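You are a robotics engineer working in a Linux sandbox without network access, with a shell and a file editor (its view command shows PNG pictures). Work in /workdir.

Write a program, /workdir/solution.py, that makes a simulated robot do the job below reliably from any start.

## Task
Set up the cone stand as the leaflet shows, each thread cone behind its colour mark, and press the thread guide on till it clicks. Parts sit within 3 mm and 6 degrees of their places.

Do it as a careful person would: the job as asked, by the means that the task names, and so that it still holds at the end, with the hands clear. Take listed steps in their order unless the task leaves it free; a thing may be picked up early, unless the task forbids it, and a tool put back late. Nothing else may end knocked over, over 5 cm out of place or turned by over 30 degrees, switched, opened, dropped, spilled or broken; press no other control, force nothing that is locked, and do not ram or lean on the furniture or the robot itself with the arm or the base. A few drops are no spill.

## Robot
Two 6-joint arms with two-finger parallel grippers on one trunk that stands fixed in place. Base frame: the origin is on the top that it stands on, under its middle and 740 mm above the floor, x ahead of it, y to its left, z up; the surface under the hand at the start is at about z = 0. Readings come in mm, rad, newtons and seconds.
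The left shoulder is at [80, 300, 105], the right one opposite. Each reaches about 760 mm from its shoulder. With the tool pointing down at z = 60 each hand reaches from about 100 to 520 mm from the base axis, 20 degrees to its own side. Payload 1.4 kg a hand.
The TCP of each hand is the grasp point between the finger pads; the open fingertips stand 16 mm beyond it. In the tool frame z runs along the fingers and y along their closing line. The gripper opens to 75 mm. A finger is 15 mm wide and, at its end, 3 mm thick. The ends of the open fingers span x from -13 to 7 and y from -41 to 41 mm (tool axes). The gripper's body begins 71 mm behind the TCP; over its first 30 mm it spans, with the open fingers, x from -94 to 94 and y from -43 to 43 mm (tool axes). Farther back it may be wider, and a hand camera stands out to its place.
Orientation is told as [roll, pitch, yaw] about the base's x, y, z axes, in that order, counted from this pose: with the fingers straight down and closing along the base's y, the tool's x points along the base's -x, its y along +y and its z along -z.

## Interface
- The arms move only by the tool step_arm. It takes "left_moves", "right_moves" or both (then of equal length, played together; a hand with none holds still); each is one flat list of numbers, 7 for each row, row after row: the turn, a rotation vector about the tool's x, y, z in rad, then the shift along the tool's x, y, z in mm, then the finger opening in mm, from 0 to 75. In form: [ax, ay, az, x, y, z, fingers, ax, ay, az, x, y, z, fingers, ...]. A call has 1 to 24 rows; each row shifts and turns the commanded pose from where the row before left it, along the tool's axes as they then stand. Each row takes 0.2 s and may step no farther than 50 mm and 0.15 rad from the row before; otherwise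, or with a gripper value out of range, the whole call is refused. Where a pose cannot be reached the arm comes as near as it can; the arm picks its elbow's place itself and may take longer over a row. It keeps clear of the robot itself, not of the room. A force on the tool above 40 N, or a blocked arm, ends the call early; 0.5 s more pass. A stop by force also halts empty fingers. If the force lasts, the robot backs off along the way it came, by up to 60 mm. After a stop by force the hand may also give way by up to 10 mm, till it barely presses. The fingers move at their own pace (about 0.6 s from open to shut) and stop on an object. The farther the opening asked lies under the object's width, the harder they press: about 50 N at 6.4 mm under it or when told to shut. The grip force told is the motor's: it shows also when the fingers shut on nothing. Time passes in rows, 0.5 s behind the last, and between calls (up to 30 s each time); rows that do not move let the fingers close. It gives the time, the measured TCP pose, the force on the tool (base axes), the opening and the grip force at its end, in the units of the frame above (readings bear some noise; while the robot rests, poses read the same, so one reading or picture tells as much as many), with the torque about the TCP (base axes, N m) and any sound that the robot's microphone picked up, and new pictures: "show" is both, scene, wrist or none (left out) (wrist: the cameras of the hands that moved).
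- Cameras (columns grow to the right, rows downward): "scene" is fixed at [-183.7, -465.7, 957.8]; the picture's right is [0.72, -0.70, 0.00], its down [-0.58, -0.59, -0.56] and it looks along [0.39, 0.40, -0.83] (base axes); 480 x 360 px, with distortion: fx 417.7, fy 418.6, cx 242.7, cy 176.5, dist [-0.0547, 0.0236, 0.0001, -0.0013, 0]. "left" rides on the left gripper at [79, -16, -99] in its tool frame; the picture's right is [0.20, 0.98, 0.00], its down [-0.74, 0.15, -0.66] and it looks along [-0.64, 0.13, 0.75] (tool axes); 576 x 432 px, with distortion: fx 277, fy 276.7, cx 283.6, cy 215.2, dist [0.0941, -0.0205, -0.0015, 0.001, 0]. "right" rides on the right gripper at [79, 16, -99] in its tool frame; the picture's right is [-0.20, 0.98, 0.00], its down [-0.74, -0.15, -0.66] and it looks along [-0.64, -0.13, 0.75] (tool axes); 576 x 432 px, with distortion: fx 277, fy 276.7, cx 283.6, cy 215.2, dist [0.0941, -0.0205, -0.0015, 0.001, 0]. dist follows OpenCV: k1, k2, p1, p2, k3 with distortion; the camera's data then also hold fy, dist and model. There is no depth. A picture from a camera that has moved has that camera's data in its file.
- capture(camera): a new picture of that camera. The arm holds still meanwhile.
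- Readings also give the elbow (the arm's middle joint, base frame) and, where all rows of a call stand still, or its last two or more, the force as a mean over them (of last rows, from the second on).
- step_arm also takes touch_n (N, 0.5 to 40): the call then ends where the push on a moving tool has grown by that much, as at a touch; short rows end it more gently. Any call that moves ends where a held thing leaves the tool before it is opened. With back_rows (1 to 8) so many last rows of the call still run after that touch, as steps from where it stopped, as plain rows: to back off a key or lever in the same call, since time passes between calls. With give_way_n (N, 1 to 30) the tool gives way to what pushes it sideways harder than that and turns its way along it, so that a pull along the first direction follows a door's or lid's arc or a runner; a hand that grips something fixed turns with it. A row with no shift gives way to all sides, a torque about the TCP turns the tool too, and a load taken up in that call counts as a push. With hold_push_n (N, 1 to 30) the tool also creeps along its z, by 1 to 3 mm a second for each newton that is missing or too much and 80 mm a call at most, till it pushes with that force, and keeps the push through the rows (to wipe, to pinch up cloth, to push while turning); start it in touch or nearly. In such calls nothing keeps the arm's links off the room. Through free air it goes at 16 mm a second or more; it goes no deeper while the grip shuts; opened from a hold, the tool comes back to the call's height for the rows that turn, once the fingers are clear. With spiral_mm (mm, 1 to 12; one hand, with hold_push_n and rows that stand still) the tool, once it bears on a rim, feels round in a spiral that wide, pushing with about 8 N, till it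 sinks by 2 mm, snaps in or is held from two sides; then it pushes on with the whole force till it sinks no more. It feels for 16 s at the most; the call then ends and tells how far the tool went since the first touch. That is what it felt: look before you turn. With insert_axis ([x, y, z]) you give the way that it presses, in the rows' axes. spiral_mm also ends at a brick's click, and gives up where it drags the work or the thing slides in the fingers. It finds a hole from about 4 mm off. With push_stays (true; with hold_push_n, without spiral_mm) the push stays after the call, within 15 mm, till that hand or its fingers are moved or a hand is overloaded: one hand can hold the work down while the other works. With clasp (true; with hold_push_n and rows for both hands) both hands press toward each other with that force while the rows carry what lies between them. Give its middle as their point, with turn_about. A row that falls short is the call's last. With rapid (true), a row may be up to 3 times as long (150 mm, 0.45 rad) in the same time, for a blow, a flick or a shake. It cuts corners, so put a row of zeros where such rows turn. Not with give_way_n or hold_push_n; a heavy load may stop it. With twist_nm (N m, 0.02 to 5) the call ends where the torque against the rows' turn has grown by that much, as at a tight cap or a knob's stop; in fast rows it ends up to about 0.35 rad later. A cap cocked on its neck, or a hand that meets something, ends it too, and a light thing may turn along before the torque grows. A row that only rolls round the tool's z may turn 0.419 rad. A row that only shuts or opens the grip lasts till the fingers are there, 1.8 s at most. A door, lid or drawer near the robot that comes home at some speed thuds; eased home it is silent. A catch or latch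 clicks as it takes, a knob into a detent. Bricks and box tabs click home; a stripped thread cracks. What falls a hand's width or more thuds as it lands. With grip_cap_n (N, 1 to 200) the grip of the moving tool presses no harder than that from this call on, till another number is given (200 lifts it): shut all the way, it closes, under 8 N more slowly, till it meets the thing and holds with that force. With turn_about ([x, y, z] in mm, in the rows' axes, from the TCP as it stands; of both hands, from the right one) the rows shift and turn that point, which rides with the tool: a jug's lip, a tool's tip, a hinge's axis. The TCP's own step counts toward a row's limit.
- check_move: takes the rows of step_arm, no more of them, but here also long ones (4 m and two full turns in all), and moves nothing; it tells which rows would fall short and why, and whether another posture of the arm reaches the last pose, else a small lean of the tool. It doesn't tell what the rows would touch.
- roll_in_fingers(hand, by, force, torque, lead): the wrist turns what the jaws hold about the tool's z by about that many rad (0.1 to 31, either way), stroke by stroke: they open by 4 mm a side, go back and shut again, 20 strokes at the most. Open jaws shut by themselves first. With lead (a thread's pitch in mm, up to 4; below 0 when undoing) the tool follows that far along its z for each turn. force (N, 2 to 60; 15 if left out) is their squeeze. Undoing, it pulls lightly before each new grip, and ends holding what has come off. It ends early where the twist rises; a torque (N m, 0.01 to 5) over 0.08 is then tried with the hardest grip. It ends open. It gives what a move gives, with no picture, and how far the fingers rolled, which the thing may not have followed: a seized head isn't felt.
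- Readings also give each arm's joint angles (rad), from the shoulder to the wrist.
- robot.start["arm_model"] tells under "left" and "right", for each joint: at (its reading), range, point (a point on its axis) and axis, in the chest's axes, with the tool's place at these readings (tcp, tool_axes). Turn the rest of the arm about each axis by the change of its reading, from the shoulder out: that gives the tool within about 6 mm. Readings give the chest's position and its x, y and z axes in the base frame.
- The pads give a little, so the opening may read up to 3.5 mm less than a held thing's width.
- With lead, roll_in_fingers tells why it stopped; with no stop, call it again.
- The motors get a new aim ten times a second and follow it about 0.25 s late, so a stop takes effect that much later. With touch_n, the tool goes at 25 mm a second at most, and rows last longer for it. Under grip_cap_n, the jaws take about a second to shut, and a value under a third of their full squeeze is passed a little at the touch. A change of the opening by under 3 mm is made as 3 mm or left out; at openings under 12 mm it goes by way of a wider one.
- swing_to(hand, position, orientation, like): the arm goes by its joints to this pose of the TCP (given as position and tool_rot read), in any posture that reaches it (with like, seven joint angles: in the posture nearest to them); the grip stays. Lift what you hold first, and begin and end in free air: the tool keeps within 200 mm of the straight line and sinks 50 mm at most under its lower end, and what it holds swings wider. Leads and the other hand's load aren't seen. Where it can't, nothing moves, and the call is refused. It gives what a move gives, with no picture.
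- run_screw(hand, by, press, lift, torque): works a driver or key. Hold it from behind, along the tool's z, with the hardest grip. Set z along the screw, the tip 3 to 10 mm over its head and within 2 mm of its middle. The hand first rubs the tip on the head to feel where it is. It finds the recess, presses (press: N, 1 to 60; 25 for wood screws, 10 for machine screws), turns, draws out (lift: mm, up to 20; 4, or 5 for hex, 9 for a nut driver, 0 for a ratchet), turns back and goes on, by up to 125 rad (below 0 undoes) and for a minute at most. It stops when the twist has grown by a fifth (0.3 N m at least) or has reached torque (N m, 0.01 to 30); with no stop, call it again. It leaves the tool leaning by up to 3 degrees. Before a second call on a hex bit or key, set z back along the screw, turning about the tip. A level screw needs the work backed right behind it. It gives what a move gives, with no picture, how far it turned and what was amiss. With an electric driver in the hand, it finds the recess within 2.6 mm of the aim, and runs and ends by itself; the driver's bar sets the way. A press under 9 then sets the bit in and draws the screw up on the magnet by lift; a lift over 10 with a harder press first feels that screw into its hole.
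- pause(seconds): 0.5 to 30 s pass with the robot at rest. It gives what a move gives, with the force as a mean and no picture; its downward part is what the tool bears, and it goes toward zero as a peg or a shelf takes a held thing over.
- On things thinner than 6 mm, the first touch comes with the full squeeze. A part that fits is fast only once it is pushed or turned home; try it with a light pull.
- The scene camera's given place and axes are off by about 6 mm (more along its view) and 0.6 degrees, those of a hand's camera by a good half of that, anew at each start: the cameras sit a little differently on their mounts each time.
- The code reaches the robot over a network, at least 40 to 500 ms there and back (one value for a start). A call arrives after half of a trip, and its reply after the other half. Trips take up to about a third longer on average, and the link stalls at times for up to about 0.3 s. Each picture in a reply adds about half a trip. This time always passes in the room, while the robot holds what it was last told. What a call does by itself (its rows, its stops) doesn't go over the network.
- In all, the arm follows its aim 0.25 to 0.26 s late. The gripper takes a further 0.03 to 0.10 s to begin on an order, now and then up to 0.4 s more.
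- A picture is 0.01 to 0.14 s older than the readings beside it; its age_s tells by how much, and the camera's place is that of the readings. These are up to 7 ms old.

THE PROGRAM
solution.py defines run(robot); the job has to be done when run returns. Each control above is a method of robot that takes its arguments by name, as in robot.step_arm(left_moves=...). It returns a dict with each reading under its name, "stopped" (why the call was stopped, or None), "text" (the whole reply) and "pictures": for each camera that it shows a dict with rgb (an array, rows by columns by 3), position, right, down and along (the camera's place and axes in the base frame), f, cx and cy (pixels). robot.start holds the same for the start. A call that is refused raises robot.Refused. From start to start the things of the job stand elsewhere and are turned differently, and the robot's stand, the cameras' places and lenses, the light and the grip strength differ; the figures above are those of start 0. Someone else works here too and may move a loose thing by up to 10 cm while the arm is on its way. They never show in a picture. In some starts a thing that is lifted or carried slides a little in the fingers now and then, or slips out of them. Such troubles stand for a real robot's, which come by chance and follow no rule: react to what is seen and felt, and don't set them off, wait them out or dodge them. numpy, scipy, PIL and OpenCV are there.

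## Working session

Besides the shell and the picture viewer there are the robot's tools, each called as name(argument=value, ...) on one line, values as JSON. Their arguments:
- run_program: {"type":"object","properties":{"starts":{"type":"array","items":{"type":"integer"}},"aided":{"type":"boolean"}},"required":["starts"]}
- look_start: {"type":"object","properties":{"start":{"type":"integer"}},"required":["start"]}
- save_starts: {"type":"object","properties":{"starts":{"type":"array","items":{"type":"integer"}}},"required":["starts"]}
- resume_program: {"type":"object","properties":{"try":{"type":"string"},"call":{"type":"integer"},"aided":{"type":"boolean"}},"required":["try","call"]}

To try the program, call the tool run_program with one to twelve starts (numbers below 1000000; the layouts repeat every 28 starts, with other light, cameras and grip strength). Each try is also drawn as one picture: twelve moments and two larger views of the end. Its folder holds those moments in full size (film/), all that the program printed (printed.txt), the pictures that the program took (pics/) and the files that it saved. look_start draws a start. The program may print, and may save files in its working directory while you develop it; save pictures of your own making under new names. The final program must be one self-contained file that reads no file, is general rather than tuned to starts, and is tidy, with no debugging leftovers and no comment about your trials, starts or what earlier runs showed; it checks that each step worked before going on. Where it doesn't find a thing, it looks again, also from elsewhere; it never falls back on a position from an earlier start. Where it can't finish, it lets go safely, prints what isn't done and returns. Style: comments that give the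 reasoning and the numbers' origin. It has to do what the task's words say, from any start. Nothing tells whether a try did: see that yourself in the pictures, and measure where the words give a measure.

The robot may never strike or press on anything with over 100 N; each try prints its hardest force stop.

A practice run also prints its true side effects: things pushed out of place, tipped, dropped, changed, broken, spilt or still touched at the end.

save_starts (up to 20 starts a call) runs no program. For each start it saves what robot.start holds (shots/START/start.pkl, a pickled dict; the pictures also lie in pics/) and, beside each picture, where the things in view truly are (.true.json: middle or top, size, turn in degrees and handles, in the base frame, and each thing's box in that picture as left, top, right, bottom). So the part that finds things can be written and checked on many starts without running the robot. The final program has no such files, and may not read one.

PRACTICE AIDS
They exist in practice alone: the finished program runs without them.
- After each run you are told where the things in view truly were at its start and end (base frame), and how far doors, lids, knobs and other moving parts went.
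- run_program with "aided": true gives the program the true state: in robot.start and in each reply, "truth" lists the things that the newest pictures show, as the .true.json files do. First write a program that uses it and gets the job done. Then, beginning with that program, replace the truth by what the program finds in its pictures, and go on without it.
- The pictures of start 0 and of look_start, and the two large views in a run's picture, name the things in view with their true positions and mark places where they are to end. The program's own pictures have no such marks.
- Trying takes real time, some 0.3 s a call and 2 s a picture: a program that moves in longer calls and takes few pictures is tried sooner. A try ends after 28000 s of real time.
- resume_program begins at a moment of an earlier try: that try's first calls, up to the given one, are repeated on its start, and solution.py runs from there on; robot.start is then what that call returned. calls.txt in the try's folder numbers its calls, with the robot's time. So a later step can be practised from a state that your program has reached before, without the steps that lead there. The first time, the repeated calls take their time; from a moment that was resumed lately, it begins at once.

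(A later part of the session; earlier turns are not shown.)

```bash
cd /workdir; cat src/c_vision.py; cat kin.py dev.py tab.py
```

```text
# ---------------------------------------------------------------- pictures and outline fitting

def ahead_of_lens(c, near=8.0):
    """A convex set in camera coordinates, cut off just in front of the lens."""
    front = c[:, 2] > near
    if front.all() or not front.any():
        return c[front]
    a, b = c[front][:, None], c[~front][None]
    cut = a + (b - a) * ((a[..., 2] - near) / (a[..., 2] - b[..., 2] + 1e-9))[..., None]
    return np.vstack([c[front], cut.reshape(-1, 3)])


def silhouette(c, step):
    """Points on the outline of a convex set, `step` rad apart, and the outline's direction there."""
    c = ahead_of_lens(c)
    if len(c) < 3:
        return np.zeros((0, 3)), np.zeros((0, 3))
    hull = cv2.convexHull((1000 * c[:, :2] / c[:, 2:]).astype(np.float32), returnPoints=False).ravel()
    a, b = c[hull], c[np.roll(hull, -1)]
    ends = np.r_[0, np.cumsum(norm(unit(a) - unit(b)) + 1e-9)]
    count = max(10, int(ends[-1] / step))
    at = (np.arange(count) + 0.5) * ends[-1] / count
    k = np.searchsorted(ends, at) - 1
    t = (at - ends[k]) / (ends[k + 1] - ends[k])
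    t = t * norm(a)[k] / (t * norm(a)[k] + (1 - t) * norm(b)[k])
    return a[k] + (b - a)[k] * t[:, None], unit(b - a)[k]


class View:
    """A picture, the camera pose believed for it, and what is known to hide things in it."""

    def __init__(self, picture, camera):
        self.camera = camera
        self.rgb = cv2.GaussianBlur(np.asarray(picture["rgb"], np.float32), (0, 0), 0.6)
        self.size = np.array(self.rgb.shape[1::-1])
        self.focal = np.array([picture["f"], picture.get("fy", picture["f"])], float)
        self.centre = np.array([picture["cx"], picture["cy"]], float)
        self.dist = np.array(picture.get("dist", np.zeros(5)), float)
        self.depth = np.full(self.rgb.shape[:2], np.inf, np.float32)

    def pixels(self, c):
        n = c[..., :2] / np.maximum(c[..., 2:], 1.0)
        x, y = n[..., 0], n[..., 1]
        k1, k2, p1, p2, k3 = self.dist
        r = np.minimum(x * x + y * y, 2.0)     # the polynomial holds only as far as the picture's corners
        radial = 1 + r * (k1 + r * (k2 + r * k3))
        bent = np.stack([x * radial + 2 * p1 * x * y + p2 * (r + 2 * x * x),
                         y * radial + 2 * p2 * x * y + p1 * (r + 2 * y * y)], -1)
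        return bent * self.focal + self.centre

    def project(self, points):
        return self.pixels(apply(inverse(self.camera), points))

    def rays(self, pixels):
        lens = np.array([[self.focal[0], 0, self.centre[0]], [0, self.focal[1], self.centre[1]], [0, 0, 1]])
        n = cv2.undistortPoints(np.asarray(pixels, float).reshape(-1, 1, 2), lens, self.dist).reshape(-1, 2)
        return np.c_[n, np.ones(len(n))] @ self.camera[:3, :3].T

    def on_level(self, pixels, z):
        d, eye = self.rays(pixels), self.camera[:3, 3]
        return eye + d * ((z - eye[2]) / np.minimum(d[:, 2], -1e-3))[:, None]

    def colours(self, pixels):
        p = pixels.astype(np.float32)
        return cv2.remap(self.rgb, p[..., 0], p[..., 1], cv2.INTER_LINEAR, borderMode=cv2.BORDER_REPLICATE)

    def cover(self, solids, margin=3):
        """Depth map of convex sets (camera coordinates), each grown by `margin` pixels."""
        depth = np.full(self.rgb.shape[:2], np.inf, np.float32)
        for c in sorted(solids, key=lambda s: -norm(s.mean(0))):
            rim = silhouette(c, 0.015)[0]
            if len(rim):
                polygon = np.clip(self.pixels(rim), -3000, 3000).round().astype(np.int32)
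                distance = float(norm(c.mean(0)))
                cv2.fillPoly(depth, [polygon], distance)
                cv2.polylines(depth, [polygon], True, distance, 2 * margin)
        return depth

    def shows(self, c, depth=None, slack=0.0):
        """Which points (camera coordinates) lie in the picture with nothing known in front of them."""
        p = self.pixels(c)
        inside = (c[..., 2] > 9) & (p > 3).all(-1) & (p < self.size - 4).all(-1)
        q = np.clip(p, 0, self.size - 1).round().astype(int)
        return inside & ((self.depth if depth is None else depth)[q[..., 1], q[..., 0]] > norm(c) - slack)


class Outline:
    """The outline of a convex set. `tone` weighs R, G, B so that the inside is the higher."""

    def __init__(self, points, tone, weight=1.0, keep=None, facing=None):
        self.points, self.tone, self.weight = points, np.array(tone, float), weight
        self.keep = keep          # picks the outline points (model coordinates, eye) that are real edges
        self.facing = facing      # a flat face shows only from the side of this normal


class Edges:
    """A model's outline points as one view should show them."""

    def __init__(self, view, model, place, step=5.0):
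        to_camera = inverse(view.camera) @ place
        back = inverse(to_camera)
        eye, rows = back[:3, 3], [np.zeros((0, 11))]
        for index, line in enumerate(model.outlines):
            if line.facing is not None and unit(eye - line.points.mean(0)) @ line.facing < 0.15:
                continue
            c, along = silhouette(apply(to_camera, line.points), step / view.focal[0])
            keep = line.keep(apply(back, c), eye) if line.keep and len(c) else np.ones(len(c), bool)
            rows.append(np.c_[c, along, np.tile([*line.tone, line.weight, index], (len(c), 1))][keep])
        rows = np.vstack(rows)
        depth = view.depth
        if model.screens:
            depth = np.minimum(depth, view.cover([apply(to_camera, s) for s in model.screens], 2))
        rows = rows[view.shows(rows[:, :3], depth, slack=model.slack)]
        self.view, self.tone, self.weight, self.line = view, rows[:, 6:9], rows[:, 9], rows[:, 10].astype(int)
        self.points = apply(back, rows[:, :3])
        self.pixels = view.pixels(rows[:, :3])
        self.tangent = unit(view.pixels(rows[:, :3] + 0.1 * rows[:, 3:6]) - self.pixels)
        self.outward = self.tangent[:, ::-1] * (1, -1)

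    def profile(self, reach):
        """The fall of tone across each point's outline, per pixel, and that fall against the brightness."""
        s = np.arange(-reach - 2, reach + 3.0)
        grid = self.pixels[:, None] + s[None, :, None] * self.outward[:, None]
        colours = sum(self.view.colours(grid + k * self.tangent[:, None]) for k in (-1.2, 0, 1.2)) / 3
        tone = np.einsum("nsc,nc->ns", colours, self.tone)
        level = np.einsum("nsc,nc->ns", colours, np.abs(self.tone))
        fall = tone[:, :-2] - tone[:, 2:]
        return s[1:-1], fall, fall / (level[:, :-2] + level[:, 2:] + 30 * np.abs(self.tone).sum(1)[:, None])

    def measure(self, reach):
        """How far out each edge truly lies (pixels), and whether one was found within reach."""
        if not len(self.points):
            return np.zeros(0), np.zeros(0, bool)
        s, fall, contrast = self.profile(reach)
        peak = (fall[:, 1:-1] >= fall[:, :-2]) & (fall[:, 1:-1] > fall[:, 2:]) & (contrast[:, 1:-1] > FAINTEST)
        merit = peak * np.sqrt(np.clip(contrast[:, 1:-1], 0, 0.2)) * np.exp(-0.5 * (s[1:-1] / reach) ** 2)
        k, n = merit.argmax(1) + 1, np.arange(len(fall))
        before, at, after = fall[n, k - 1], fall[n, k], fall[n, k + 1]
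        fraction = 0.5 * (before - after) / np.minimum(before - 2 * at + after, -1e-6)
        return s[k] + np.clip(fraction, -0.5, 0.5), merit.max(1) > 0


FAINTEST = 0.02    # contrast of the faintest edge that counts; grain and wood figure stay under it


class Model:
    """A thing's outlines, its solids (for hiding and for keeping clear) and the solids that hide its own outlines."""

    def __init__(self, outlines, solids, screens=(), slack=0.0):
        self.outlines, self.solids, self.screens, self.slack = outlines, solids, screens, slack
        self.faces = [np.unique(ConvexHull(s).equations.round(4), axis=0) for s in solids]


class Fit:
    """A model's pose refined on the edges in some views, held to the guess by the covariance `doubt`."""

    def __init__(self, views, model, guess, doubt, reaches=(8, 5, 3, 2), start=None):
        place, prior = guess if start is None else start, np.linalg.inv(doubt)
        for reach in reaches:
            sets = [Edges(view, model, place) for view in views]
            found = [edges.measure(reach) for edges in sets]
            slope = np.vstack([self.slopes(edges, place) for edges in sets])
            offset, seen = (np.concatenate(part) for part in zip(*found))
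            weight = np.concatenate([edges.weight for edges in sets])
            step, drift = np.zeros(6), step_between(guess, place)
            for scale in reach * np.array([1.0, 0.5, 0.3, 0.22, 0.22]):
                trust = seen * weight / (1 + ((offset - slope @ step) / scale) ** 2) ** 2
                trust = trust / (0.5 + 0.15 * reach) ** 2     # neighbouring points err together
                information = (slope.T * trust) @ slope + prior
                step = np.linalg.solve(information, (slope.T * trust) @ offset - prior @ drift)
            place = nudged(place, step)
        self.place, self.doubt, self.sets = place, np.linalg.inv(information), sets
        self.miss = np.where(seen, offset - slope @ step, np.inf)
        self.line = np.concatenate([edges.line for edges in sets])
        met = np.abs(self.miss) < 0.9
        self.count = int(met.sum())
        self.support = float(weight[met].sum() / max(weight.sum(), 1e-9))

    @staticmethod
    def slopes(edges, place):
        """Outward pixels that each outline point moves per unit of the six components of a step."""
        to_camera = inverse(edges.view.camera) @ place
        c = apply(to_camera, edges.points)
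        per_mm = np.stack([((edges.view.pixels(c + 0.05 * axis) - edges.pixels) * edges.outward).sum(1) / 0.05
                           for axis in to_camera[:3, :3].T], 1)
        return np.c_[np.cross(edges.points, per_mm), per_mm]
import numpy as np, pickle
from scipy.spatial.transform import Rotation as Rot
R0=np.diag([-1.,1,-1])
def rv(v): return Rot.from_rotvec(v).as_matrix()
def rpy(a): return Rot.from_euler('xyz',a).as_matrix()@R0
IDX=[0,1,3,4,5,6]
class Kin:
    def __init__(s,m,chest):
        s.at=np.array(m['at'])[IDX]; s.rng=np.array(m['range'])[IDX]
        s.pt=np.array(m['point'])[IDX]+chest; s.ax=np.array(m['axis'])[IDX]; s.ax/=np.linalg.norm(s.ax,axis=1)[:,None]
        s.tcp=np.array(m['tcp'])+chest; s.R=np.array(m['tool_axes']).T
    def fk(s,q,jac=False):
        R=np.eye(3);t=np.zeros(3);P=[];A=[]
        for i in range(6):
            p=R@s.pt[i]+t;a=R@s.ax[i];P.append(p);A.append(a)
            Q=rv(a*(q[i]-s.at[i]));R=Q@R;t=Q@(t-p)+p
        p=R@s.tcp+t;Rt=R@s.R
        if jac:
            P=np.array(P);A=np.array(A)
            return p,Rt,np.vstack([np.cross(A,p-P).T,A.T]),P
        return p,Rt
    def ik(s,p,R,q=None):
        q=s.at.copy() if q is None else q.copy()
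        for it in range(40):
            pp,RR,J,_=s.fk(q,True)
            e=np.r_[p-pp,200*Rot.from_matrix(R@RR.T).as_rotvec()]
            if np.linalg.norm(e)<0.05: break
            J=J.copy();J[3:]*=200
            dq=np.linalg.solve(J.T@J+4*np.eye(6),J.T@e)
            dq*=min(1,0.5/np.abs(dq).max());q=q+dq
        return q,np.linalg.norm(e),np.minimum(q-s.rng[:,0],s.rng[:,1]-q)
if __name__=='__main__':
    d=pickle.load(open('shots/0/start.pkl','rb'))
    K=Kin(d['arm_model']['left'],np.array(d['chest position']))
    for tilt in (0,10,20,30,45,60):
        print('tilt',tilt)
        for z in (20,60,100,130,160,190,220,250,280):
            ok=[]
            for r in range(80,760,10):
                q,e,m=K.ik(np.array([60+r,300,z]),rpy([0,-np.radians(tilt),0]))
                if e<0.5 and m.min()>0.03: ok.append(r)
            print('   z',z,(ok[0],ok[-1]) if ok else None,end=';')
        print()
import numpy as np, time, pickle, sys
sys.path.insert(0,'/workdir')
from kin import *
def pose(yaw,tilt,roll=0): return rpy([np.radians(roll),-np.radians(tilt),np.radians(yaw)])
class Dev:
    def __init__(s,robot):
        s.r=robot; st=robot.start; s.last=st
        s.cmd={h:(np.array(st[h+'_position'],float),rpy(st[h+'_tool_rot'])) for h in('left','right')}
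        s.log=[st]; s.op={'left':75,'right':75}
        s.K={h:Kin(st['arm_model'][h],np.array(st['chest position'])) for h in s.cmd} if 'arm_model' in st else None
    def go(s,h,p,R,op=None,show=None,step=35,quiet=False,still=0,**kw):
        p=np.array(p,float); op=s.op[h] if op is None else op; s.op[h]=op
        p0,Ra=s.cmd[h]
        w=Rot.from_matrix(Ra.T@R).as_rotvec()
        n=max(1,int(np.ceil(max(np.linalg.norm(p-p0)/step,np.linalg.norm(w)/0.12))))
        rows=[];Rc=Ra
        for i in range(n):
            rows.append(list(w/n)+list(Rc.T@(p-p0)/n)+[op])
            Rc=Rc@rv(w/n)
        rows+=[[0]*6+[op]]*still
        while rows:
            a={h+'_moves':[float(x) for r in rows[:24] for x in r]}; rows=rows[24:]
            if show and not rows:a['show']=show
            r=s.r.step_arm(**a,**kw)
            if r['stopped']: break
        s.cmd[h]=(p,R); s.last=r
        if not quiet: print(h,'n',n,'aim',p.round(1),'err',(np.array(r[h+'_position'])-p).round(1),np.degrees(Rot.from_matrix(rpy(r[h+'_tool_rot'])@R.T).as_rotvec()).round(1),'F',r[h+'_force'],'op',r[h+'_opening'],r['stopped'],r['clock'])
        r['hand']=h; s.log.append(r)
        return r
    def save(s): pickle.dump(s.log,open('log.pkl','wb'))
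    def truth(s,name):
        return [t for r in s.log[::-1] for t in r.get('truth',[]) if t['name']==name]
import json,pickle,glob,numpy as np
def things(s):
    out=[]
    for c in ('scene','left','right'):
        for x in json.load(open(f'/workdir/shots/{s}/pics/000_{c}.true.json'))['things']:
            if not any(y['name']==x['name'] and y['centre']==x['centre'] for y in out): out.append(x)
    return out
if __name__=='__main__':
  for s in list(range(32))+[56,84,85]:
    d=pickle.load(open(f'/workdir/shots/{s}/start.pkl','rb'))
    T=things(s)
    f=lambda n:' '.join('(%d,%d,%d y%d t%d)'%(*x['centre'],x['yaw'],x['tilt']) for x in T if x['name']==n)
    print(s,'L',np.round(d['left_position']),'R',np.round(d['right_position']),'cam',np.round(d['pictures']['scene']['position']),d['pictures']['scene']['f'],d['pictures']['scene']['rgb'].shape[:2],d['pictures']['left']['f'])
    print('   base',f('cone stand base'),'guide',f('thread guide'),'mast',f('flat mast'),'cb',f('thread cone board'),'pb',f('pad and holder board'))
    print('   hold',f('cone holder'))
  print(set(x['name'] for s in range(28) for x in things(s)))
```

```bash
cd /workdir; cat cal0.py cal1.py cal2.py hand1.py parts1.py cal6.py mont.py; cat solution.py
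```

```text
import numpy as np, pickle, cv2
from kin import *
def camT(p): 
    T=np.eye(4);R=np.array([p['right'],p['down'],p['along']]).T;U,_,V=np.linalg.svd(R);T[:3,:3]=U@V;T[:3,3]=p['position'];return T
def proj(p,T,X):
    c=(X-T[:3,3])@T[:3,:3]; z=np.maximum(c[...,2],1);x=c[...,0]/z;y=c[...,1]/z;k1,k2,p1,p2,k3=p['dist'];r=np.minimum(x*x+y*y,2.5);g=1+r*(k1+r*(k2+r*k3))
    return np.stack([p['f']*(x*g+2*p1*x*y+p2*(r+2*x*x))+p['cx'],p['fy']*(y*g+p1*(r+2*y*y)+2*p2*x*y)+p['cy']],-1)
def views(run):
    L=pickle.load(open(f'runs/{run}/log.pkl','rb'))
    return L[0],[r for r in L[1:] if r.get('pictures')]
if __name__=='__main__':
    st,V=views('005_start3')
    B=[t for t in st['truth'] if t['name']=='cone stand base'][0]
    Rb=rv([0,0,np.radians(B['yaw'])]);c=np.array([*B['centre'][:2],0])
    u,v=np.meshgrid(np.arange(-220,220,1.),-np.arange(-90,90,1.))
    X=np.stack([u,v,0*u+10],-1)@Rb.T+c
    out=[]
    for r in V[:9]+V[-9:]:
        p=r['pictures'][r['hand']];q=proj(p,camT(p),X).astype(np.float32)
        im=cv2.remap(p['rgb'],q[...,0],q[...,1],cv2.INTER_LINEAR);cv2.rectangle(im,(48,42),(392,138),(255,0,255),1);out.append(im)
    cv2.imwrite('v/a.png',np.vstack([np.hstack(out[i:i+3]) for i in range(0,18,3)])[...,::-1])
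import pickle,sys
exec(open('src/a_geometry.py').read()); exec(open('src/c_vision.py').read())
from cal0 import camT, views
DARK=(-1,-1,-1)
G=dict(h=10,L=344,W=96,rad=14,u1=54,u2=132,mv=-38,mw=30,mh=12,sv=0,su1=54,su2=132,sr=3,sw=26,sd=20,sh=34,hw=14.6,hd=8.6,kv=0)
def base_model(g):
    h=g['h'];O=[Outline(rounded(g['L'],g['W'],g['rad'],h),(0,0,1),0.5)]
    for u,t in zip((-g['u2'],-g['u1'],g['u1'],g['u2']),((0,0,-1),(-1,0,0),(0,-1,0),(-1,0,0))):
        O.append(Outline(block(g['mw'],g['mh'],h)+(u,g['mv'],0),t))
    sock=block(g['sw'],g['sd'],h,g['sh'])+(0,g['kv'],0)
    O.append(Outline(sock,DARK)); O.append(Outline(block(g['hw'],g['hd'],g['sh'])+(0,g['kv'],0),DARK))
    sp=[lathe((g['sr'],h),(g['sr'],81),(1.3,84),count=16)+(u,g['sv'],0) for u in (-g['su2'],-g['su1'],g['su1'],g['su2'])]
    for s in sp: O.append(Outline(s,(0,0,-1),0.3))
    return Model(O,[sock])
def draw(view,fit,s=2,k=0):
    im=cv2.resize(view.rgb.astype(np.uint8),None,fx=s,fy=s,interpolation=cv2.INTER_CUBIC)
    e=fit.sets[k];o=sum(len(x.points) for x in fit.sets[:k])
    for p,m in zip(e.pixels,fit.miss[o:]):
        cv2.circle(im,tuple(np.round(((p+.5)*s-.5)*8).astype(int)),8,(0,255,0) if abs(m)<.9 else (255,0,0),-1,cv2.LINE_AA,3)
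    return im[::-1,::-1]
def coarse(view,T):
    u,v=np.meshgrid(np.arange(-260,260,2.),np.arange(-130,130,2.))
    X=apply(T,np.stack([u,v,0*u+10],-1));c=apply(inverse(view.camera),X);ok=view.shows(c);im=np.log(view.colours(view.pixels(c))+10)
    br=im[...,2]-im[...,0];lum=im.mean(-1)
    plate=np.where(ok&(lum>4.1),np.clip((br+0.33)*6,-1,1),0).astype(np.float32)
    best=None
    for a in np.arange(-8,9,2)*DEG:
        x,y=np.meshgrid(np.arange(-190,191,2.),np.arange(-70,71,2.));p=x*np.cos(a)+y*np.sin(a);q=-x*np.sin(a)+y*np.cos(a)
        d=np.maximum(abs(p)-172,abs(q)-48);t=(np.where(d<0,1,-1)*(abs(d)<14)).astype(np.float32)
        r=cv2.matchTemplate(plate,t,cv2.TM_CCORR);_,m,_,l=cv2.minMaxLoc(r)
        if best is None or m>best[0]: best=(m,a,l)
    return T@upright((-260+190+2*best[2][0],-130+70+2*best[2][1],0),best[1])
if __name__=='__main__':
    M=base_model(G);out=[];ims=[]
    for run in sys.argv[1:]:
        st,V=views(run);B=[t for t in st['truth'] if t['name']=='cone stand base'][0];T=upright((*B['centre'][:2],0),B['yaw']*DEG)
        for r in V:
            p=r['pictures'][r['hand']];v=View(p,camT(p));g=coarse(v,T)
            f=Fit([v],M,g,spread(4,15),(14,10,7,5,3,2,2))
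            print('%.2f'%f.support,end=' ');out.append((run,r,T,f.place,f.support))
            if len(ims)<6: ims.append(draw(v,f,1))
        print()
    pickle.dump(out,open('cal1.pkl','wb'))
    cv2.imwrite('v/a.png',np.vstack([np.hstack(ims[:3]),np.hstack(ims[3:6])])[...,::-1])
from cal1 import *
exec(open('geo.py').read())
out=pickle.load(open('cal1.pkl','rb'))
G=dict(h=9.3,L=344,W=96,L2=344,W2=96,z0=0.5,rad=17,u1=54,u2=132,mv=-38.4,mw=32,mh=11,sv=0,su1=54,su2=132,sr=3,sw=23.4,sd=19.4,sh=37,hw=14.2,hd=8.2,kv=0,he=9.3,hf=9.3,st=84,sc=81,tr=1.3,hz=37)
def base_model(g):
    h=g['h'];pl=rounded(g['L'],g['W'],g['rad'],0,g['he']);p2=rounded(g['L2'],g['W2'],g['rad'],g['z0'],9)
    O=[Outline(pl,(-0.4,0,1),0.7,keep=lambda p,e:p[:,2]>8),Outline(p2,(-0.7,0,1),0.2,keep=lambda p,e:p[:,2]<3)]
    for u,t in zip((-g['u2'],-g['u1'],g['u1'],g['u2']),((0,0,-1),(-1,0,0),(0,-1,0),(-1,0,0))):
        O.append(Outline(block(g['mw'],g['mh'],h)+(u,g['mv'],0),t))
    sock=block(g['sw'],g['sd'],g['hf'],g['sh'])+(0,g['kv'],0)
    O.append(Outline(sock,DARK)); O.append(Outline(block(g['hw'],g['hd'],g['hz'])+(0,g['kv'],0),DARK))
    sp=[lathe((g['sr'],g['hf']),(g['sr'],g['sc']),(g['tr'],g['st']),count=16)+(u,g['sv'],0) for u in (-g['su2'],-g['su1'],g['su1'],g['su2'])]
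    for s in sp: O.append(Outline(s,(0,0,-1),0.3))
    return Model(O,[sock])
if __name__=='__main__':
  items=[]
  for run,r,T,P,s in out:
    if s>0.55:
        p=r['pictures'][r['hand']];items.append([[View(p,camT(p))],P,P])
  free=[k for k in G if k not in('u2','sv','st','tr')]
  g=refine(base_model,G,free,items[::2],spread(4,15),5)
  g=refine(base_model,g,free,items[1::2],spread(4,15),4)
  M=base_model(g);res=[];n=np.zeros((12,3))
  for run,r,T,P,s in out:
    p=r['pictures'][r['hand']];v=View(p,camT(p));f=Fit([v],M,P,spread(4,15),(8,5,3,2,2));res.append((run,r,T,f.place,f.support,f.doubt))
    for l in range(12):
        m=f.miss[f.line==l];n[l]+=len(m),(abs(m)<.9).sum(),(m[abs(m)<.9]**2).sum()
  print((n[:,1]/n[:,0]).round(2),np.sqrt(n[:,2]/n[:,1]).round(2))
  pickle.dump(res,open('cal2.pkl','wb'))
from cal1 import *
from kin import rpy
import glob
exec(open('geo.py').read())
G=dict(xf=6,xb=-7,zt=16,t0=2.5,t1=8,z1=-9,xs1=-32,t2=22,xs2=-65,xf2=6,xf1=6,xb0=-14,zb0=9,i1=0,i2=0,xi=5)
def fing(g,op):
    O=[];S=[]
    for s in(1,-1):
        z1=g['z1'];zt=g['zt']
        mid=[(g['xf1'],g['t1'],z1),(g['xf1'],0,z1),(g['xs1'],g['i1'],z1)]
        A=np.array([(g['xf'],0,zt),(g['xf'],g['t0'],zt),(g['xb'],0,zt),(g['xb'],g['t0'],zt)]+mid)
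        B=np.array(mid+[(g['xf2'],g['t2'],-40),(g['xf2'],0,-40),(g['xs2'],g['i2'],-40)])
        for P,k in((A,lambda p,e:p[:,2]>z1+.7),(B,lambda p,e:(p[:,2]<z1-.7)&(p[:,2]>np.where(p[:,0]<-5,-24,-38)))):
            P=(P+(0,op/2,0))*(1,s,1);O.append(Outline(P,DARK,keep=k));S.append(P)
    return Model(O,S)
if __name__=='__main__':
    items=[]
    def add(r,h):
        p=r['pictures'][h];tool=pose(r[h+'_position'],rpy(r[h+'_tool_rot']));items.append([[View(p,inverse(tool)@camT(p))],np.eye(4),np.eye(4),round(r[h+'_opening']*2)/2])
    for s in range(28):
        d=pickle.load(open(f'shots/{s}/start.pkl','rb'));add(d,'left');add(d,'right')
    n=len(items)
    for r in views('006_start3')[1][:8]: add(r,r['hand'])
    for r in views('004_start0')[1][7:9]: add(r,'right')
    D=spread(.3,3.6);items+=[list(i) for i in items[n:]]*2
    for it in items: it[2]=Fit(it[0],fing(G,it[3]),it[1],D,(14,10,7,5,3)).place
    free=['xb','t0','t1','z1','xs1','t2','xs2','xf1','xf2','i1','i2'];G.update(xf=7,xb=-5,t1=7.2,z1=-11,xs1=-30,t2=19.1,xs2=-65,xf1=7,xf2=7,i1=.5,i2=4)
    g=refine(fing,G,free,items,D,4,(6,4,3),0.2);g=refine(fing,g,free,items,D,4,(4,3,2),0.5)
    ims=[];E=[]
    for it in items:
        f=Fit(it[0],fing(g,it[3]),it[1],D,(14,10,7,5,3,2,2));E.append(np.r_[step_between(np.eye(4),f.place)*([57.3]*3+[1]*3),f.support]);ims.append(draw(it[0][0],f,2)[100:560,150:950])
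    E=np.array(E);np.set_printoptions(suppress=True,precision=2,linewidth=150);print(E[:n:2].mean(0),E[1:n:2].mean(0),E[:n].std(0),np.sort(E[:n,6])[:8]);print(E[n:n+10]);print(E[6:8])
    cv2.imwrite('v/a.png',np.hstack([ims[0],ims[n+5]])[...,::-1])
from parts0 import *
exec(open('geo.py').read())
T0={}
for r in [st]+V:
    for t in r['truth']: T0[(t['name'],tuple(np.round(np.array(t['centre'])/8)))]=t
def truths(n): return [t for (k,_),t in T0.items() if k==n]
def along_x(P): return P[:,[2,0,1]]
CT={'yellow':(.5,.5,-1),'green':(-1,1,0),'red':(1,-1,0),'blue':(-1,0,1)}
def cone(g,c):
    b=lathe((g['r0'],g['z0']),(g['r1'],g['z1']),(g['r2'],g['z2']));t=lathe((g['r3'],95),(g['r4'],g['z4']))
    return Model([Outline(b,CT[c],keep=lambda p,e:(p[:,2]<92)|(p[:,:2]@e[:2]>0)),Outline(lathe((g['r5'],g['z4'])),DARK,facing=UP),Outline(t,(0,0,1),keep=lambda p,e:p[:,2]>96)],[b,t])
def holder(g):
    d=lathe((g['r0'],0),(g['r0'],g['z0']));a=lathe((g['r0'],0),(g['r1'],3),(g['r2'],g['z2']),(g['r3'],42))
    return Model([Outline(d,DARK,keep=lambda p,e:p[:,2]<.5),Outline(a,DARK,.4,keep=lambda p,e:p[:,2]>4),Outline(lathe((g['rb'],g['zb'])),DARK,facing=UP)],[a])
def pad(g):
    a=lathe((g['r0'],0),(g['r1'],g['z1']));return Model([Outline(a,DARK)],[a])
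def guide(g):
    hub=block(g['w'],g['d'],0,g['h']);rod=along_x(lathe((g['rr'],-140),(g['rr'],140),count=12))+(0,0,g['zr'])
    return Model([Outline(hub,DARK),Outline(rod,(-.5,0,1),.5,keep=lambda p,e:abs(p[:,0])>25)],[hub,rod])
def board(g):
    a=block(g['w'],g['w'],0,g['h']);return Model([Outline(a,(0,1,0),keep=lambda p,e:p[:,2]>4),Outline(block(g['w'],g['w'],g['h']),(0,1,0),keep=lambda p,e:np.maximum(p[:,0]*np.sign(e[0])*(abs(e[0])>g['w']/2),p[:,1]*np.sign(e[1])*(abs(e[1])>g['w']/2))>g['w']/2-.1)],[a])
def multi(v,M,T,D,rad=12):
    best=None
    for dx in(-rad,0,rad):
        for dy in(-rad,0,rad):
            f=Fit([v],M,T,D,(10,6,3,2),start=shifted(T,(dx,dy,0)))
            if best is None or f.count>best.count: best=f
    return best
def job(name,make,G,free,ex=lambda t:(),maxd=260,D=spread((.7,.7,.7),7),mins=.5):
    items=[];ims=[]
    for t in [t for (k,_),t in T0.items() if name in k and ('board' in k)==('board' in name)]:
        T=upright((*t['centre'][:2],t['foot_top_z'][0]),t['yaw']*DEG)
        for v in VS:
            c=apply(inverse(v.camera),np.array([t['centre']]))
            if norm(c)[0]<maxd and v.shows(c,v.depth+999)[0]:
                f=multi(v,make(G,*ex(t)),T,D)
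                if f.support>mins and f.count>25: items.append([[v],T,f.place,*ex(t)])
    print(name,len(items));g=refine(make,G,free,items,D,5,(3,2,2),mins)
    for it in items[:3]:
        f=Fit(it[0],make(g,*it[3:]),it[1],D,(3,2,2),start=it[2]);p=it[0][0].project(apply(f.place,np.array([[0,0,15.]])))[0];im=draw(it[0][0],f,2);x,y=(2*(it[0][0].size-p)).astype(int);ims.append(np.pad(im,((200,200),(200,200),(0,0)))[y+50:y+350,x+50:x+350])
    return ims
if __name__=='__main__':
    o=job('thread cone',cone,dict(r0=27,z0=4,r1=21.5,z1=91,r2=19,z2=95,r3=14,r4=13,z4=106,r5=10),['z0','r1','z1','r2','r3','r4','r5'],lambda t:(t['name'].split()[0],))
    o+=job('cone holder',holder,dict(r0=18,z0=2.5,r1=17,r2=14,z2=36,r3=11.5,rb=3.5,zb=42),['r1','r2','z2','r3','rb','zb'])
    o+=job('felt pad',pad,dict(r0=29.5,r1=29.5,z1=8),['r1','z1'])
    o+=job('thread guide',guide,dict(w=23,d=19,h=27,rr=2.5,zr=23),['w','d','h','rr','zr'],mins=.35,D=spread((.7,.7,2),7))
    job('holder board',board,dict(w=224,h=8),['h'],maxd=400,mins=.3)
    o=o[:12];cv2.imwrite('v/a.png',np.vstack([np.hstack(o[:6]),np.hstack(o[6:12])])[...,::-1])
from parts1 import *
from scipy.optimize import least_squares
np.set_printoptions(suppress=True,linewidth=200,precision=2)
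FG.update(xb=-5.11,t0=2.73,t1=7.45,z1=-11.11,xs1=-28.48,t2=19.37,xs2=-55.76,xf1=7.14,xf2=7.27,i1=0.69,i2=3.17)
CG=dict(r0=27,z0=7.5,r1=20.83,z1=89.2,r2=19.6,z2=95,r3=14.15,r4=12.1,z4=106,r5=9.8)
bm=board(dict(w=224,h=8.3));pads=[lathe((29.55,16),(29.55,22))+(x,y,0) for x,y in((-76,-76),(0,-76),(76,-76),(-76,0))]
BM=Model(bm.outlines+[Outline(p,DARK) for p in pads],bm.solids)
obs=[]
def add(r,h,v,f,key,T):
    tl=pose(r[h+'_position'],rpy(r[h+'_tool_rot']));obs.append(dict(h=h,q=np.array(r[h+'_joint angles'])[IDX],tool=tl,obs=inverse(v.camera)@f[0],W=np.linalg.cholesky(np.linalg.inv(f[1]+spread(.08,.4))).T,key=key,T=T))
for rn,r,T,P,s,dt in pickle.load(open('cal2.pkl','rb')):
    if rn=='005_start3' and s>.78:
        p=r['pictures'][r['hand']];add(r,r['hand'],View(p,camT(p)),(P@upright((0,0,-.6)),dt),'base',T)
for r,v in zip(V[7:],VS):
    h=r['hand']
    if h=='left':
        T=upright((337,224,0),-90*DEG);f=multi(v,BM,T,spread(3,15),8)
        if f.support>.6 and f.count>80: add(r,h,v,(f.place,f.doubt),'board',T)
    else:
        for c in CT:
            t=truths(c+' thread cone')[0];T=upright((*t['centre'][:2],8));cc=apply(inverse(v.camera),np.array([t['centre']]))
            if norm(cc)[0]<300 and v.shows(cc)[0]:
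                f=multi(v,cone(CG,c),T,spread((3,3,90),15))
                if f.support>.85 and f.count>40: add(r,h,v,(f.place,f.doubt),c,T)
MT={}
for h in('left','right'):
    p=st['pictures'][h];v=View(p,inverse(pose(st[h+'_position'],rpy(st[h+'_tool_rot'])))@camT(p));f=Fit([v],fing(FG,75),np.eye(4),spread(.3,3.6),(14,10,7,5,3,2));MT[h]=inverse(f.place)@v.camera
for o in obs:
    p,R,J,PP=K[o['h']].fk(o['q'],True);o['fk']=pose(p,R);A_=J[3:].T;o['J']=J
    ms=[(0.5*(PP[1]+PP[2]),1.3,2),(0.5*(PP[2]+PP[3]),1.0,3),(PP[4],0.4,4),(apply(o['tool'],[-40,0,-100]),1.0,6)]
    o['tau']=np.array([sum(m*9.81e-3*(np.cross(c-PP[j],-UP)@A_[j]) for c,m,n in ms if j<n) for j in range(6)])
def res(x,h,O,keys,mode):
    out=[];raw=[]
    for o in O:
        dq=x[:6]*DEG
        if 'f' in mode: dq=dq+o['tau']*np.r_[0,x[12:16],0]*DEG
        A=pose(*K[h].fk(o['q']+dq))@inverse(o['fk'])@o['tool']@nudged(MT[h],x[6:12]*([DEG]*3+[1]*3))
        if 'b' in mode: A=shifted(nudged(pose((60,300*(1 if h=='left' else -1),0)),np.r_[x[16:18]*DEG,0,0,0,x[18]])@pose((-60,-300*(1 if h=='left' else -1),0))@A,0)
        k=19+3*keys.index(o['key']);e=step_between(A@o['obs'],nudged(o['T'],np.r_[0,0,x[k]*DEG,x[k+1:k+3],0]));out.append(o['W']@e);raw.append(e)
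    return np.r_[np.ravel(out),x[:6]/3,x[6:9]/.25,x[9:12]/(5 if 'm' in mode else .7),x[12:16]/.5,x[16:18]/.5,x[18]/3,x[19:]/.4],np.array(raw)
for h in('left','right'):
    O=[o for o in obs if o['h']==h];keys=sorted(set(o['key'] for o in O));print(h,[(k,sum(o['key']==k for o in O)) for k in keys])
    for mode in('','m','f','b','fb','fbm'):
        s=least_squares(lambda x:res(x,h,O,keys,mode)[0],np.zeros(19+3*len(keys)),max_nfev=8);raw=res(s.x,h,O,keys,mode)[1]
        print('%4s %.2f'%(mode,np.sqrt(np.mean(s.fun[:6*len(O)]**2))),s.x[:6],s.x[9:12],s.x[12:16],s.x[16:19],'rms mm',np.sqrt((raw[:,3:]**2).mean(0)))
import sys
from PIL import Image, ImageDraw
def mont(files,out,cols=3,scale=1.0,rot=True,crop=None):
    ims=[]
    for f in files:
        im=Image.open(f).convert('RGB')
        if crop: im=im.crop(crop)
        if rot and ('left' in f or 'right' in f): im=im.rotate(180)
        if scale!=1: im=im.resize((int(im.width*scale),int(im.height*scale)),Image.LANCZOS)
        ImageDraw.Draw(im).text((3,3),f.split('/')[-1],fill=(255,255,0)); ims.append(im)
    w=max(i.width for i in ims);h=max(i.height for i in ims)
    W=Image.new('RGB',(w*min(cols,len(ims)),h*((len(ims)+cols-1)//cols)))
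    for j,im in enumerate(ims): W.paste(im,((j%cols)*w,(j//cols)*h))
    W.save(out)
if __name__=='__main__':
    mont(sys.argv[4:],sys.argv[1],int(sys.argv[2]),float(sys.argv[3]))
import sys; sys.path.insert(0,'/workdir')
from dev import *
def run(robot):
    D=Dev(robot)
    def g(*a,**k): return D.go(*a,quiet=True,**k)
    for h in ('right','left'):
        sg=1 if h=='left' else -1
        g(h,D.cmd[h][0]+[0,0,45],pose(0,15)); g(h,[300,sg*300,240],pose(0,35))
    g('left',[230,160,260],pose(-70,50)); g('right',[260,-120,170],pose(0,10))
    g('left',[245,-10,200],pose(-90,50))
    for yaw,op in ((0,75),(0,10),(-45,75),(90,75),(90,10),(135,75)):
        g('right',[250,-150,120],pose(yaw,0),op=op,still=2); g('left',*D.cmd['left'],show='wrist')
    D.save()
```

```bash
cd /workdir; python3 tab.py | cut -c1-260; python3 -c "
import json
d=json.load(open('shots/0/pics/000_scene.true.json'))
for t in d['things']: print(t)
"
```

```text
0 L [398. 297. 113.] R [ 398. -298.  120.] cam [-184. -466.  958.] 417.7 (360, 480) 277.0
   base (183,-70,42 y-91 t0) guide (285,-15,22 y83 t0) mast (319,193,106 y-91 t0) cb  pb (243,270,17 y-91 t0)
   hold (243,270,29 y-91 t0) (273,202,29 y-118 t0) (369,348,26 y-47 t20) (367,283,26 y-97 t21)
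1 L [396. 297. 114.] R [ 287. -441.  123.] cam [ -95. -508.  918.] 382.6 (360, 480) 277.0
   base (305,-163,42 y-89 t0) guide (435,-150,22 y-99 t0) mast (394,79,106 y-97 t0) cb (350,-474,12 y-94 t0) pb 
   hold (327,164,29 y-97 t0) (337,103,29 y144 t0) (459,207,26 y95 t19) (403,155,29 y-97 t0)
2 L [398. 297. 113.] R [ 398. -297.  120.] cam [-146. -180. 1414.] 458.6 (360, 480) 277.0
   base (295,-176,42 y-87 t0) guide (429,-129,22 y-88 t0) mast (421,87,106 y-93 t0) cb  pb (349,166,17 y-93 t0)
   hold (349,166,29 y-93 t0) (381,109,29 y-66 t0) (476,282,26 y105 t19) (452,154,29 y147 t0)
3 L [398. 297. 114.] R [ 386. -455.  120.] cam [-182. -534.  886.] 400.7 (360, 480) 277.0
   base (285,-120,42 y-85 t0) guide (410,-69,22 y-88 t0) mast (412,147,106 y-90 t0) cb (373,-455,12 y-102 t0) pb 
   hold (334,201,29 y92 t0) (336,148,29 y-90 t0) (441,328,29 y139 t0) (436,187,29 y169 t0)
4 L [398. 297. 114.] R [ 287. -440.  122.] cam [  70.  130. 1050.] 405.0 (360, 480) 277.0
   base (279,-157,42 y-89 t0) guide (398,-95,21 y-109 t7) mast (420,94,106 y-90 t0) cb (344,-481,12 y-69 t0) pb 
   hold (345,170,29 y-90 t0) (375,80,29 y28 t0) (438,257,29 y-6 t0) (438,156,29 y16 t0)
5 L [397. 297. 112.] R [ 398. -297.  119.] cam [-243.  992. 1402.] 458.6 (360, 480) 277.0
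   base (287,-84,42 y-94 t0) guide (403,-81,22 y-82 t0) mast (425,149,106 y-90 t0) cb (346,-411,12 y-114 t0) pb (349,225,17 y-90 t0)
   hold (349,225,29 y-90 t0) (349,149,29 y-90 t0) (458,352,25 y-96 t17) (403,195,29 y87 t0)
6 L [397. 297. 114.] R [ 398. -297.  121.] cam [-144.  -92. 1072.] 444.7 (360, 480) 277.0
   base (242,-161,42 y-90 t0) guide (339,-189,10 y92 t90) mast (368,139,106 y-81 t0) cb  pb 
   hold (280,201,29 y-81 t0) (293,126,29 y-81 t0) (421,294,21 y-101 t0) (355,214,29 y-81 t0)
7 L [397. 297. 113.] R [ 398. -298.  120.] cam [  75. -279. 1110.] 388.6 (360, 480) 277.0
   base (287,-188,42 y-96 t0) guide (434,-195,20 y-113 t7) mast (406,50,106 y-91 t0) cb  pb 
   hold (332,127,29 y-91 t0) (330,51,29 y-91 t0) (462,223,25 y-64 t16) (385,98,29 y-164 t0)
8 L [397. 297. 108.] R [ 398. -297.  120.] cam [-445.  713.  910.] 458.6 (360, 480) 277.0
   base (281,-93,42 y-77 t0) guide (437,-103,22 y-108 t0) mast (404,158,106 y-93 t0) cb  pb (332,238,17 y-93 t0)
   hold (352,225,29 y131 t0) (364,166,29 y-99 t0) (453,348,26 y105 t25) (440,262,29 y-30 t0)
9 L [398. 297. 108.] R [ 248. -489.  116.] cam [-209. -518.  860.] 411.5 (360, 480) 277.0
   base (286,-127,42 y-91 t0) guide (434,-110,22 y-93 t0) mast (425,99,106 y-90 t0) cb (352,-447,12 y-109 t0) pb 
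   hold (349,175,29 y-90 t0) (375,70,29 y-77 t0) (438,316,16 y-175 t95) (425,175,29 y-90 t0)
10 L [397. 297. 113.] R [ 398. -297.  120.] cam [-82. -15. 634.] 217.5 (360, 480) 277.0
   base (307,-148,42 y85 t0) guide (434,-176,22 y90 t0) mast (421,111,106 y-84 t0) cb  pb (337,179,17 y-84 t0)
   hold (337,179,29 y-84 t0) (345,103,29 y-84 t0) (458,272,25 y-15 t15) (465,179,25 y59 t17)
11 L [398. 297. 114.] R [ 398. -297.  120.] cam [-334. 1404.  449.] 458.6 (360, 480) 277.0
   base (243,-169,42 y-87 t0) guide (326,-141,10 y91 t90) mast (365,105,106 y-86 t0) cb  pb 
   hold (285,176,29 y-86 t0) (312,52,26 y-89 t19) (413,158,25 y40 t17) (347,157,29 y-68 t0)
12 L [397. 297. 114.] R [ 398. -297.  121.] cam [-98. 306. 855.] 448.9 (360, 480) 277.0
   base (309,-200,42 y-91 t0) guide (413,-207,22 y-91 t0) mast (425,49,106 y-90 t0) cb  pb (349,125,17 y-90 t0)
   hold (349,125,29 y-90 t0) (366,2,26 y-56 t24) (575,141,21 y129 t0) (444,-3,25 y-33 t17)
13 L [396. 297. 114.] R [ 398. -297.  120.] cam [-94. -33. 628.] 206.9 (360, 480) 277.0
   base (230,-203,42 y-94 t0) guide (380,-169,22 y-87 t0) mast (374,60,106 y-88 t0) cb  pb 
   hold (422,69,26 y11 t21) (326,40,29 y-171 t0) (368,212,29 y-88 t0) (419,136,26 y168 t21)
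14 L [397. 297. 112.] R [ 398. -297.  119.] cam [-295. 1130. 1102.] 458.6 (360, 480) 277.0
   base (304,-148,42 y-84 t0) guide (430,-102,22 y-90 t0) mast (416,111,106 y-85 t0) cb  pb (334,180,17 y-85 t0)
   hold (334,180,29 y-85 t0) (364,119,29 y-41 t0) (404,263,29 y-85 t0) (456,187,27 y5 t25)
15 L [397. 297. 108.] R [ 399. -297.  118.] cam [-209.  450.  721.] 418.5 (360, 480) 277.0
   base (293,-161,42 y-99 t0) guide (423,-205,22 y-94 t0) mast (406,110,106 y-92 t0) cb  pb 
   hold (365,145,29 y-114 t0) (372,58,25 y-76 t16) (472,256,21 y-176 t0) (430,59,26 y-98 t19)
16 L [396. 297. 113.] R [ 398. -297.  120.] cam [-224.  245.  916.] 458.6 (360, 480) 277.0
   base (255,-173,42 y-86 t0) guide (378,-201,22 y-105 t0) mast (375,99,106 y-90 t0) cb  pb 
   hold (309,67,29 y-44 t0) (387,281,29 y-98 t0) (396,171,29 y175 t0) (386,50,26 y70 t19)
17 L [398. 296. 119.] R [ 396. -297.  122.] cam [-139. -488. 1368.] 458.6 (360, 480) 277.0
   base (239,-170,42 y-85 t0) guide (353,-116,22 y100 t0) mast (375,99,106 y-90 t0) cb  pb (299,175,17 y-90 t0)
   hold (299,175,29 y-90 t0) (292,69,29 y166 t0) (421,243,26 y-125 t24) (400,187,29 y175 t0)
18 L [397. 297. 113.] R [ 304. -413.  119.] cam [-134. -430. 1363.] 458.6 (360, 480) 277.0
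   base (261,-104,42 y-89 t0) guide (372,-53,22 y-78 t0) mast (375,149,106 y-90 t0) cb (331,-452,12 y-85 t0) pb 
   hold (318,173,29 y-168 t0) (292,101,26 y-96 t21) (375,301,29 y-90 t0) (423,201,26 y84 t21)
19 L [397. 297. 115.] R [ 396. -297.  122.] cam [-651. 1823.  572.] 458.6 (360, 480) 277.0
   base (297,-166,42 y-84 t0) guide (434,-176,22 y-92 t0) mast (425,99,106 y-90 t0) cb  pb (349,175,17 y-90 t0)
   hold (389,46,25 y-28 t16) (361,116,29 y135 t0) (437,303,25 y-169 t17) (444,195,29 y-34 t0)
20 L [397. 298. 110.] R [ 398. -297.  119.] cam [-259. 1090. 1232.] 458.6 (360, 480) 277.0
   base (292,-86,42 y-91 t0) guide (393,-132,22 y-87 t0) mast (425,149,106 y-90 t0) cb  pb (349,225,17 y-90 t0)
   hold (349,225,29 y-90 t0) (409,94,25 y11 t15) (363,166,29 y-70 t0) (425,225,29 y-90 t0)
21 L [398. 297. 107.] R [ 398. -297.  120.] cam [-699. 1340. 1440.] 458.6 (360, 480) 277.0
   base (303,-155,42 y-85 t0) guide (423,-116,22 y-88 t0) mast  cb (334,-466,12 y-95 t0) pb (349,175,17 y-90 t0)
   hold (370,167,29 y-23 t0) (446,268,29 y-57 t0) (444,189,29 y-27 t0)
22 L [398. 297. 118.] R [ 398. -297.  124.] cam [-437. 1588. 1273.] 458.6 (360, 480) 277.0
   base (295,-183,42 y-84 t0) guide (438,-172,22 y-97 t0) mast (408,51,106 y-90 t0) cb  pb 
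   hold (332,126,29 y-90 t0) (419,101,29 y-178 t0) (399,231,29 y-119 t0) (460,4,25 y180 t14)
23 L [395. 297. 114.] R [ 398. -297.  121.] cam [-125. -663.  941.] 372.1 (360, 480) 277.0
   base (238,-191,42 y-82 t0) guide (380,-228,22 y-93 t0) mast (375,49,106 y-90 t0) cb  pb 
   hold (322,119,29 y-159 t0) (406,214,29 y7 t0) (378,94,29 y96 t0)
24 L [398. 297. 103.] R [ 398. -297.  120.] cam [  66. -148. 1079.] 406.8 (360, 480) 277.0
   base (284,-100,42 y-90 t0) guide (412,-155,22 y-91 t0) mast (420,161,106 y-87 t0) cb  pb (340,234,17 y-87 t0)
   hold (340,234,29 y-87 t0) (369,106,25 y-44 t16) (413,313,29 y-87 t0) (435,206,29 y-164 t0)
25 L [397. 297. 118.] R [ 399. -297.  124.] cam [  41. -263. 1071.] 414.7 (360, 480) 277.0
   base (292,-38,42 y-100 t0) guide (430,-102,22 y-92 t0) mast (402,200,106 y-93 t0) cb  pb (331,280,17 y-93 t0)
   hold (331,280,29 y-93 t0) (362,217,29 y71 t0) (463,348,25 y53 t17) (426,283,29 y78 t0)
26 L [396. 297. 114.] R [ 284. -447.  119.] cam [  30.  -71. 1094.] 452.0 (360, 480) 277.0
   base (287,-163,42 y-86 t0) guide (435,-114,22 y-96 t0) mast (427,88,106 y-94 t0) cb (386,-516,12 y-92 t0) pb 
   hold (345,132,29 y141 t0) (335,62,29 y170 t0) (437,240,29 y-94 t0) (432,164,29 y-94 t0)
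27 L [398. 297. 114.] R [ 236. -498.  119.] cam [ -90. -610.  898.] 384.4 (360, 480) 277.0
   base (281,-136,42 y-95 t0) guide (422,-191,22 y-99 t0) mast (425,99,106 y-90 t0) cb  pb (349,175,17 y-90 t0)
   hold (419,274,29 y-128 t0) (345,75,29 y-174 t0) (422,46,25 y-92 t16) (419,210,29 y-24 t0)
28 L [398. 297. 114.] R [ 398. -297.  120.] cam [-296. -495.  873.] 412.4 (360, 480) 277.0
   base (183,-70,42 y-91 t0) guide (285,-15,22 y83 t0) mast (319,193,106 y-91 t0) cb  pb (243,270,17 y-91 t0)
   hold (243,270,29 y-91 t0) (273,202,29 y-118 t0) (369,348,26 y-47 t20) (367,283,26 y-97 t21)
29 L [397. 297. 115.] R [ 287. -443.  123.] cam [-314. -615. 1179.] 458.6 (360, 480) 277.0
   base (305,-163,42 y-89 t0) guide (435,-150,22 y-99 t0) mast (394,79,106 y-97 t0) cb (350,-474,12 y-94 t0) pb 
   hold (327,164,29 y-97 t0) (337,103,29 y144 t0) (459,207,26 y95 t19) (403,155,29 y-97 t0)
30 L [398. 297. 113.] R [ 398. -297.  119.] cam [-202. -138. 1395.] 458.6 (360, 480) 277.0
   base (295,-176,42 y-87 t0) guide (429,-129,22 y-88 t0) mast (421,87,106 y-93 t0) cb  pb (349,166,17 y-93 t0)
   hold (349,166,29 y-93 t0) (381,109,29 y-66 t0) (476,282,26 y105 t19) (452,154,29 y147 t0)
31 L [398. 297. 114.] R [ 386. -455.  120.] cam [ -72.  -79. 1067.] 458.6 (360, 480) 277.0
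   base (285,-120,42 y-85 t0) guide (410,-69,22 y-88 t0) mast (412,147,106 y-90 t0) cb (373,-455,12 y-102 t0) pb 
   hold (334,201,29 y92 t0) (336,148,29 y-90 t0) (441,328,29 y139 t0) (436,187,29 y169 t0)
56 L [398. 297. 114.] R [ 398. -297.  120.] cam [-125. -183. 1073.] 396.0 (360, 480) 277.0
   base (183,-70,42 y-91 t0) guide (285,-15,22 y83 t0) mast (319,193,106 y-91 t0) cb (254,-402,12 y-70 t0) pb (243,270,17 y-91 t0)
   hold (243,270,29 y-91 t0) (273,202,29 y-118 t0) (369,348,26 y-47 t20) (367,283,26 y-97 t21)
84 L [398. 297. 114.] R [ 398. -297.  120.] cam [-344. -474.  853.] 424.9 (360, 480) 277.0
   base (183,-70,42 y-91 t0) guide (285,-15,22 y83 t0) mast (319,193,106 y-91 t0) cb  pb (243,270,17 y-91 t0)
   hold (243,270,29 y-91 t0) (273,202,29 y-118 t0) (369,348,26 y-47 t20) (367,283,26 y-97 t21)
85 L [397. 297. 114.] R [ 286. -443.  122.] cam [ -88. -556.  895.] 377.3 (360, 480) 277.0
   base (305,-163,42 y-89 t0) guide (435,-150,22 y-99 t0) mast (394,79,106 y-97 t0) cb (350,-474,12 y-94 t0) pb 
   hold (327,164,29 y-97 t0) (337,103,29 y144 t0) (459,207,26 y95 t19) (403,155,29 y-97 t0)
{'cone stand base', 'cone stand leaflet', 'yellow thread cone', 'flat mast', 'guide rest', 'red thread cone', 'green thread cone', 'blue thread cone', 'cone holder', 'pad and holder board', 'thread guide', 'thread cone board', 'felt pad'}
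{'name': 'cone stand base', 'centre': [183.0, -70.0, 42.0], 'size': [344.0, 96.0, 84.0], 'yaw': -91.0, 'tilt': 0, 'foot_top_z': [0.0, 84.0], 'box': [185, 161, 290, 263]}
{'name': 'flat mast', 'centre': [319.0, 193.0, 106.0], 'size': [14.0, 8.0, 196.0], 'yaw': -91.0, 'tilt': 0, 'foot_top_z': [8.0, 204.0], 'box': [203, 76, 213, 123]}
{'name': 'felt pad', 'centre': [168.0, 347.0, 19.0], 'size': [59.0, 59.0, 8.0], 'yaw': -91.0, 'tilt': 0, 'foot_top_z': [15.0, 23.0], 'box': [134, 114, 149, 130]}
{'name': 'cone holder', 'centre': [243.0, 270.0, 29.0], 'size': [36.0, 36.0, 42.0], 'yaw': -91.0, 'tilt': 0, 'foot_top_z': [8.0, 50.0], 'box': [169, 113, 181, 130]}
{'name': 'yellow thread cone', 'centre': [282.0, -340.0, 61.0], 'size': [54.0, 54.0, 106.0], 'yaw': -70.0, 'tilt': 0, 'foot_top_z': [8.0, 114.0], 'box': [331, 229, 360, 264]}
{'name': 'felt pad', 'centre': [167.0, 271.0, 19.0], 'size': [59.0, 59.0, 8.0], 'yaw': -91.0, 'tilt': 0, 'foot_top_z': [15.0, 23.0], 'box': [144, 128, 165, 145]}
{'name': 'cone holder', 'centre': [273.0, 202.0, 29.0], 'size': [36.0, 36.0, 42.0], 'yaw': -118.0, 'tilt': 0, 'foot_top_z': [8.0, 50.0], 'box': [191, 120, 203, 138]}
{'name': 'green thread cone', 'centre': [225.0, -463.0, 61.0], 'size': [54.0, 54.0, 106.0], 'yaw': -70.0, 'tilt': 0, 'foot_top_z': [8.0, 114.0], 'box': [357, 283, 389, 317]}
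{'name': 'felt pad', 'centre': [167.0, 195.0, 19.0], 'size': [59.0, 59.0, 8.0], 'yaw': -91.0, 'tilt': 0, 'foot_top_z': [15.0, 23.0], 'box': [159, 143, 180, 160]}
{'name': 'cone holder', 'centre': [369.0, 348.0, 26.0], 'size': [36.0, 36.0, 42.0], 'yaw': -47.0, 'tilt': 20, 'foot_top_z': [-2.0, 54.0], 'box': [184, 80, 196, 97]}
{'name': 'red thread cone', 'centre': [315.0, -430.0, 61.0], 'size': [54.0, 54.0, 106.0], 'yaw': -70.0, 'tilt': 0, 'foot_top_z': [8.0, 114.0], 'box': [370, 246, 400, 280]}
{'name': 'felt pad', 'centre': [244.0, 346.0, 19.0], 'size': [59.0, 59.0, 8.0], 'yaw': -91.0, 'tilt': 0, 'foot_top_z': [15.0, 23.0], 'box': [150, 102, 169, 118]}
{'name': 'cone holder', 'centre': [367.0, 283.0, 26.0], 'size': [36.0, 36.0, 42.0], 'yaw': -97.0, 'tilt': 21, 'foot_top_z': [-1.0, 53.0], 'box': [196, 91, 207, 107]}
{'name': 'blue thread cone', 'centre': [192.0, -373.0, 61.0], 'size': [54.0, 54.0, 106.0], 'yaw': -70.0, 'tilt': 0, 'foot_top_z': [8.0, 114.0], 'box': [318, 265, 346, 299]}
{'name': 'thread guide', 'centre': [285.0, -15.0, 22.0], 'size': [280.0, 20.0, 27.0], 'yaw': 83.0, 'tilt': 0, 'foot_top_z': [8.0, 35.0], 'box': [221, 137, 285, 206]}
{'name': 'pad and holder board', 'centre': [243.0, 270.0, 17.0], 'size': [224.0, 224.0, 34.0], 'yaw': -91.0, 'tilt': 0, 'foot_top_z': [0.0, 34.0], 'box': [133, 89, 228, 170]}
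```

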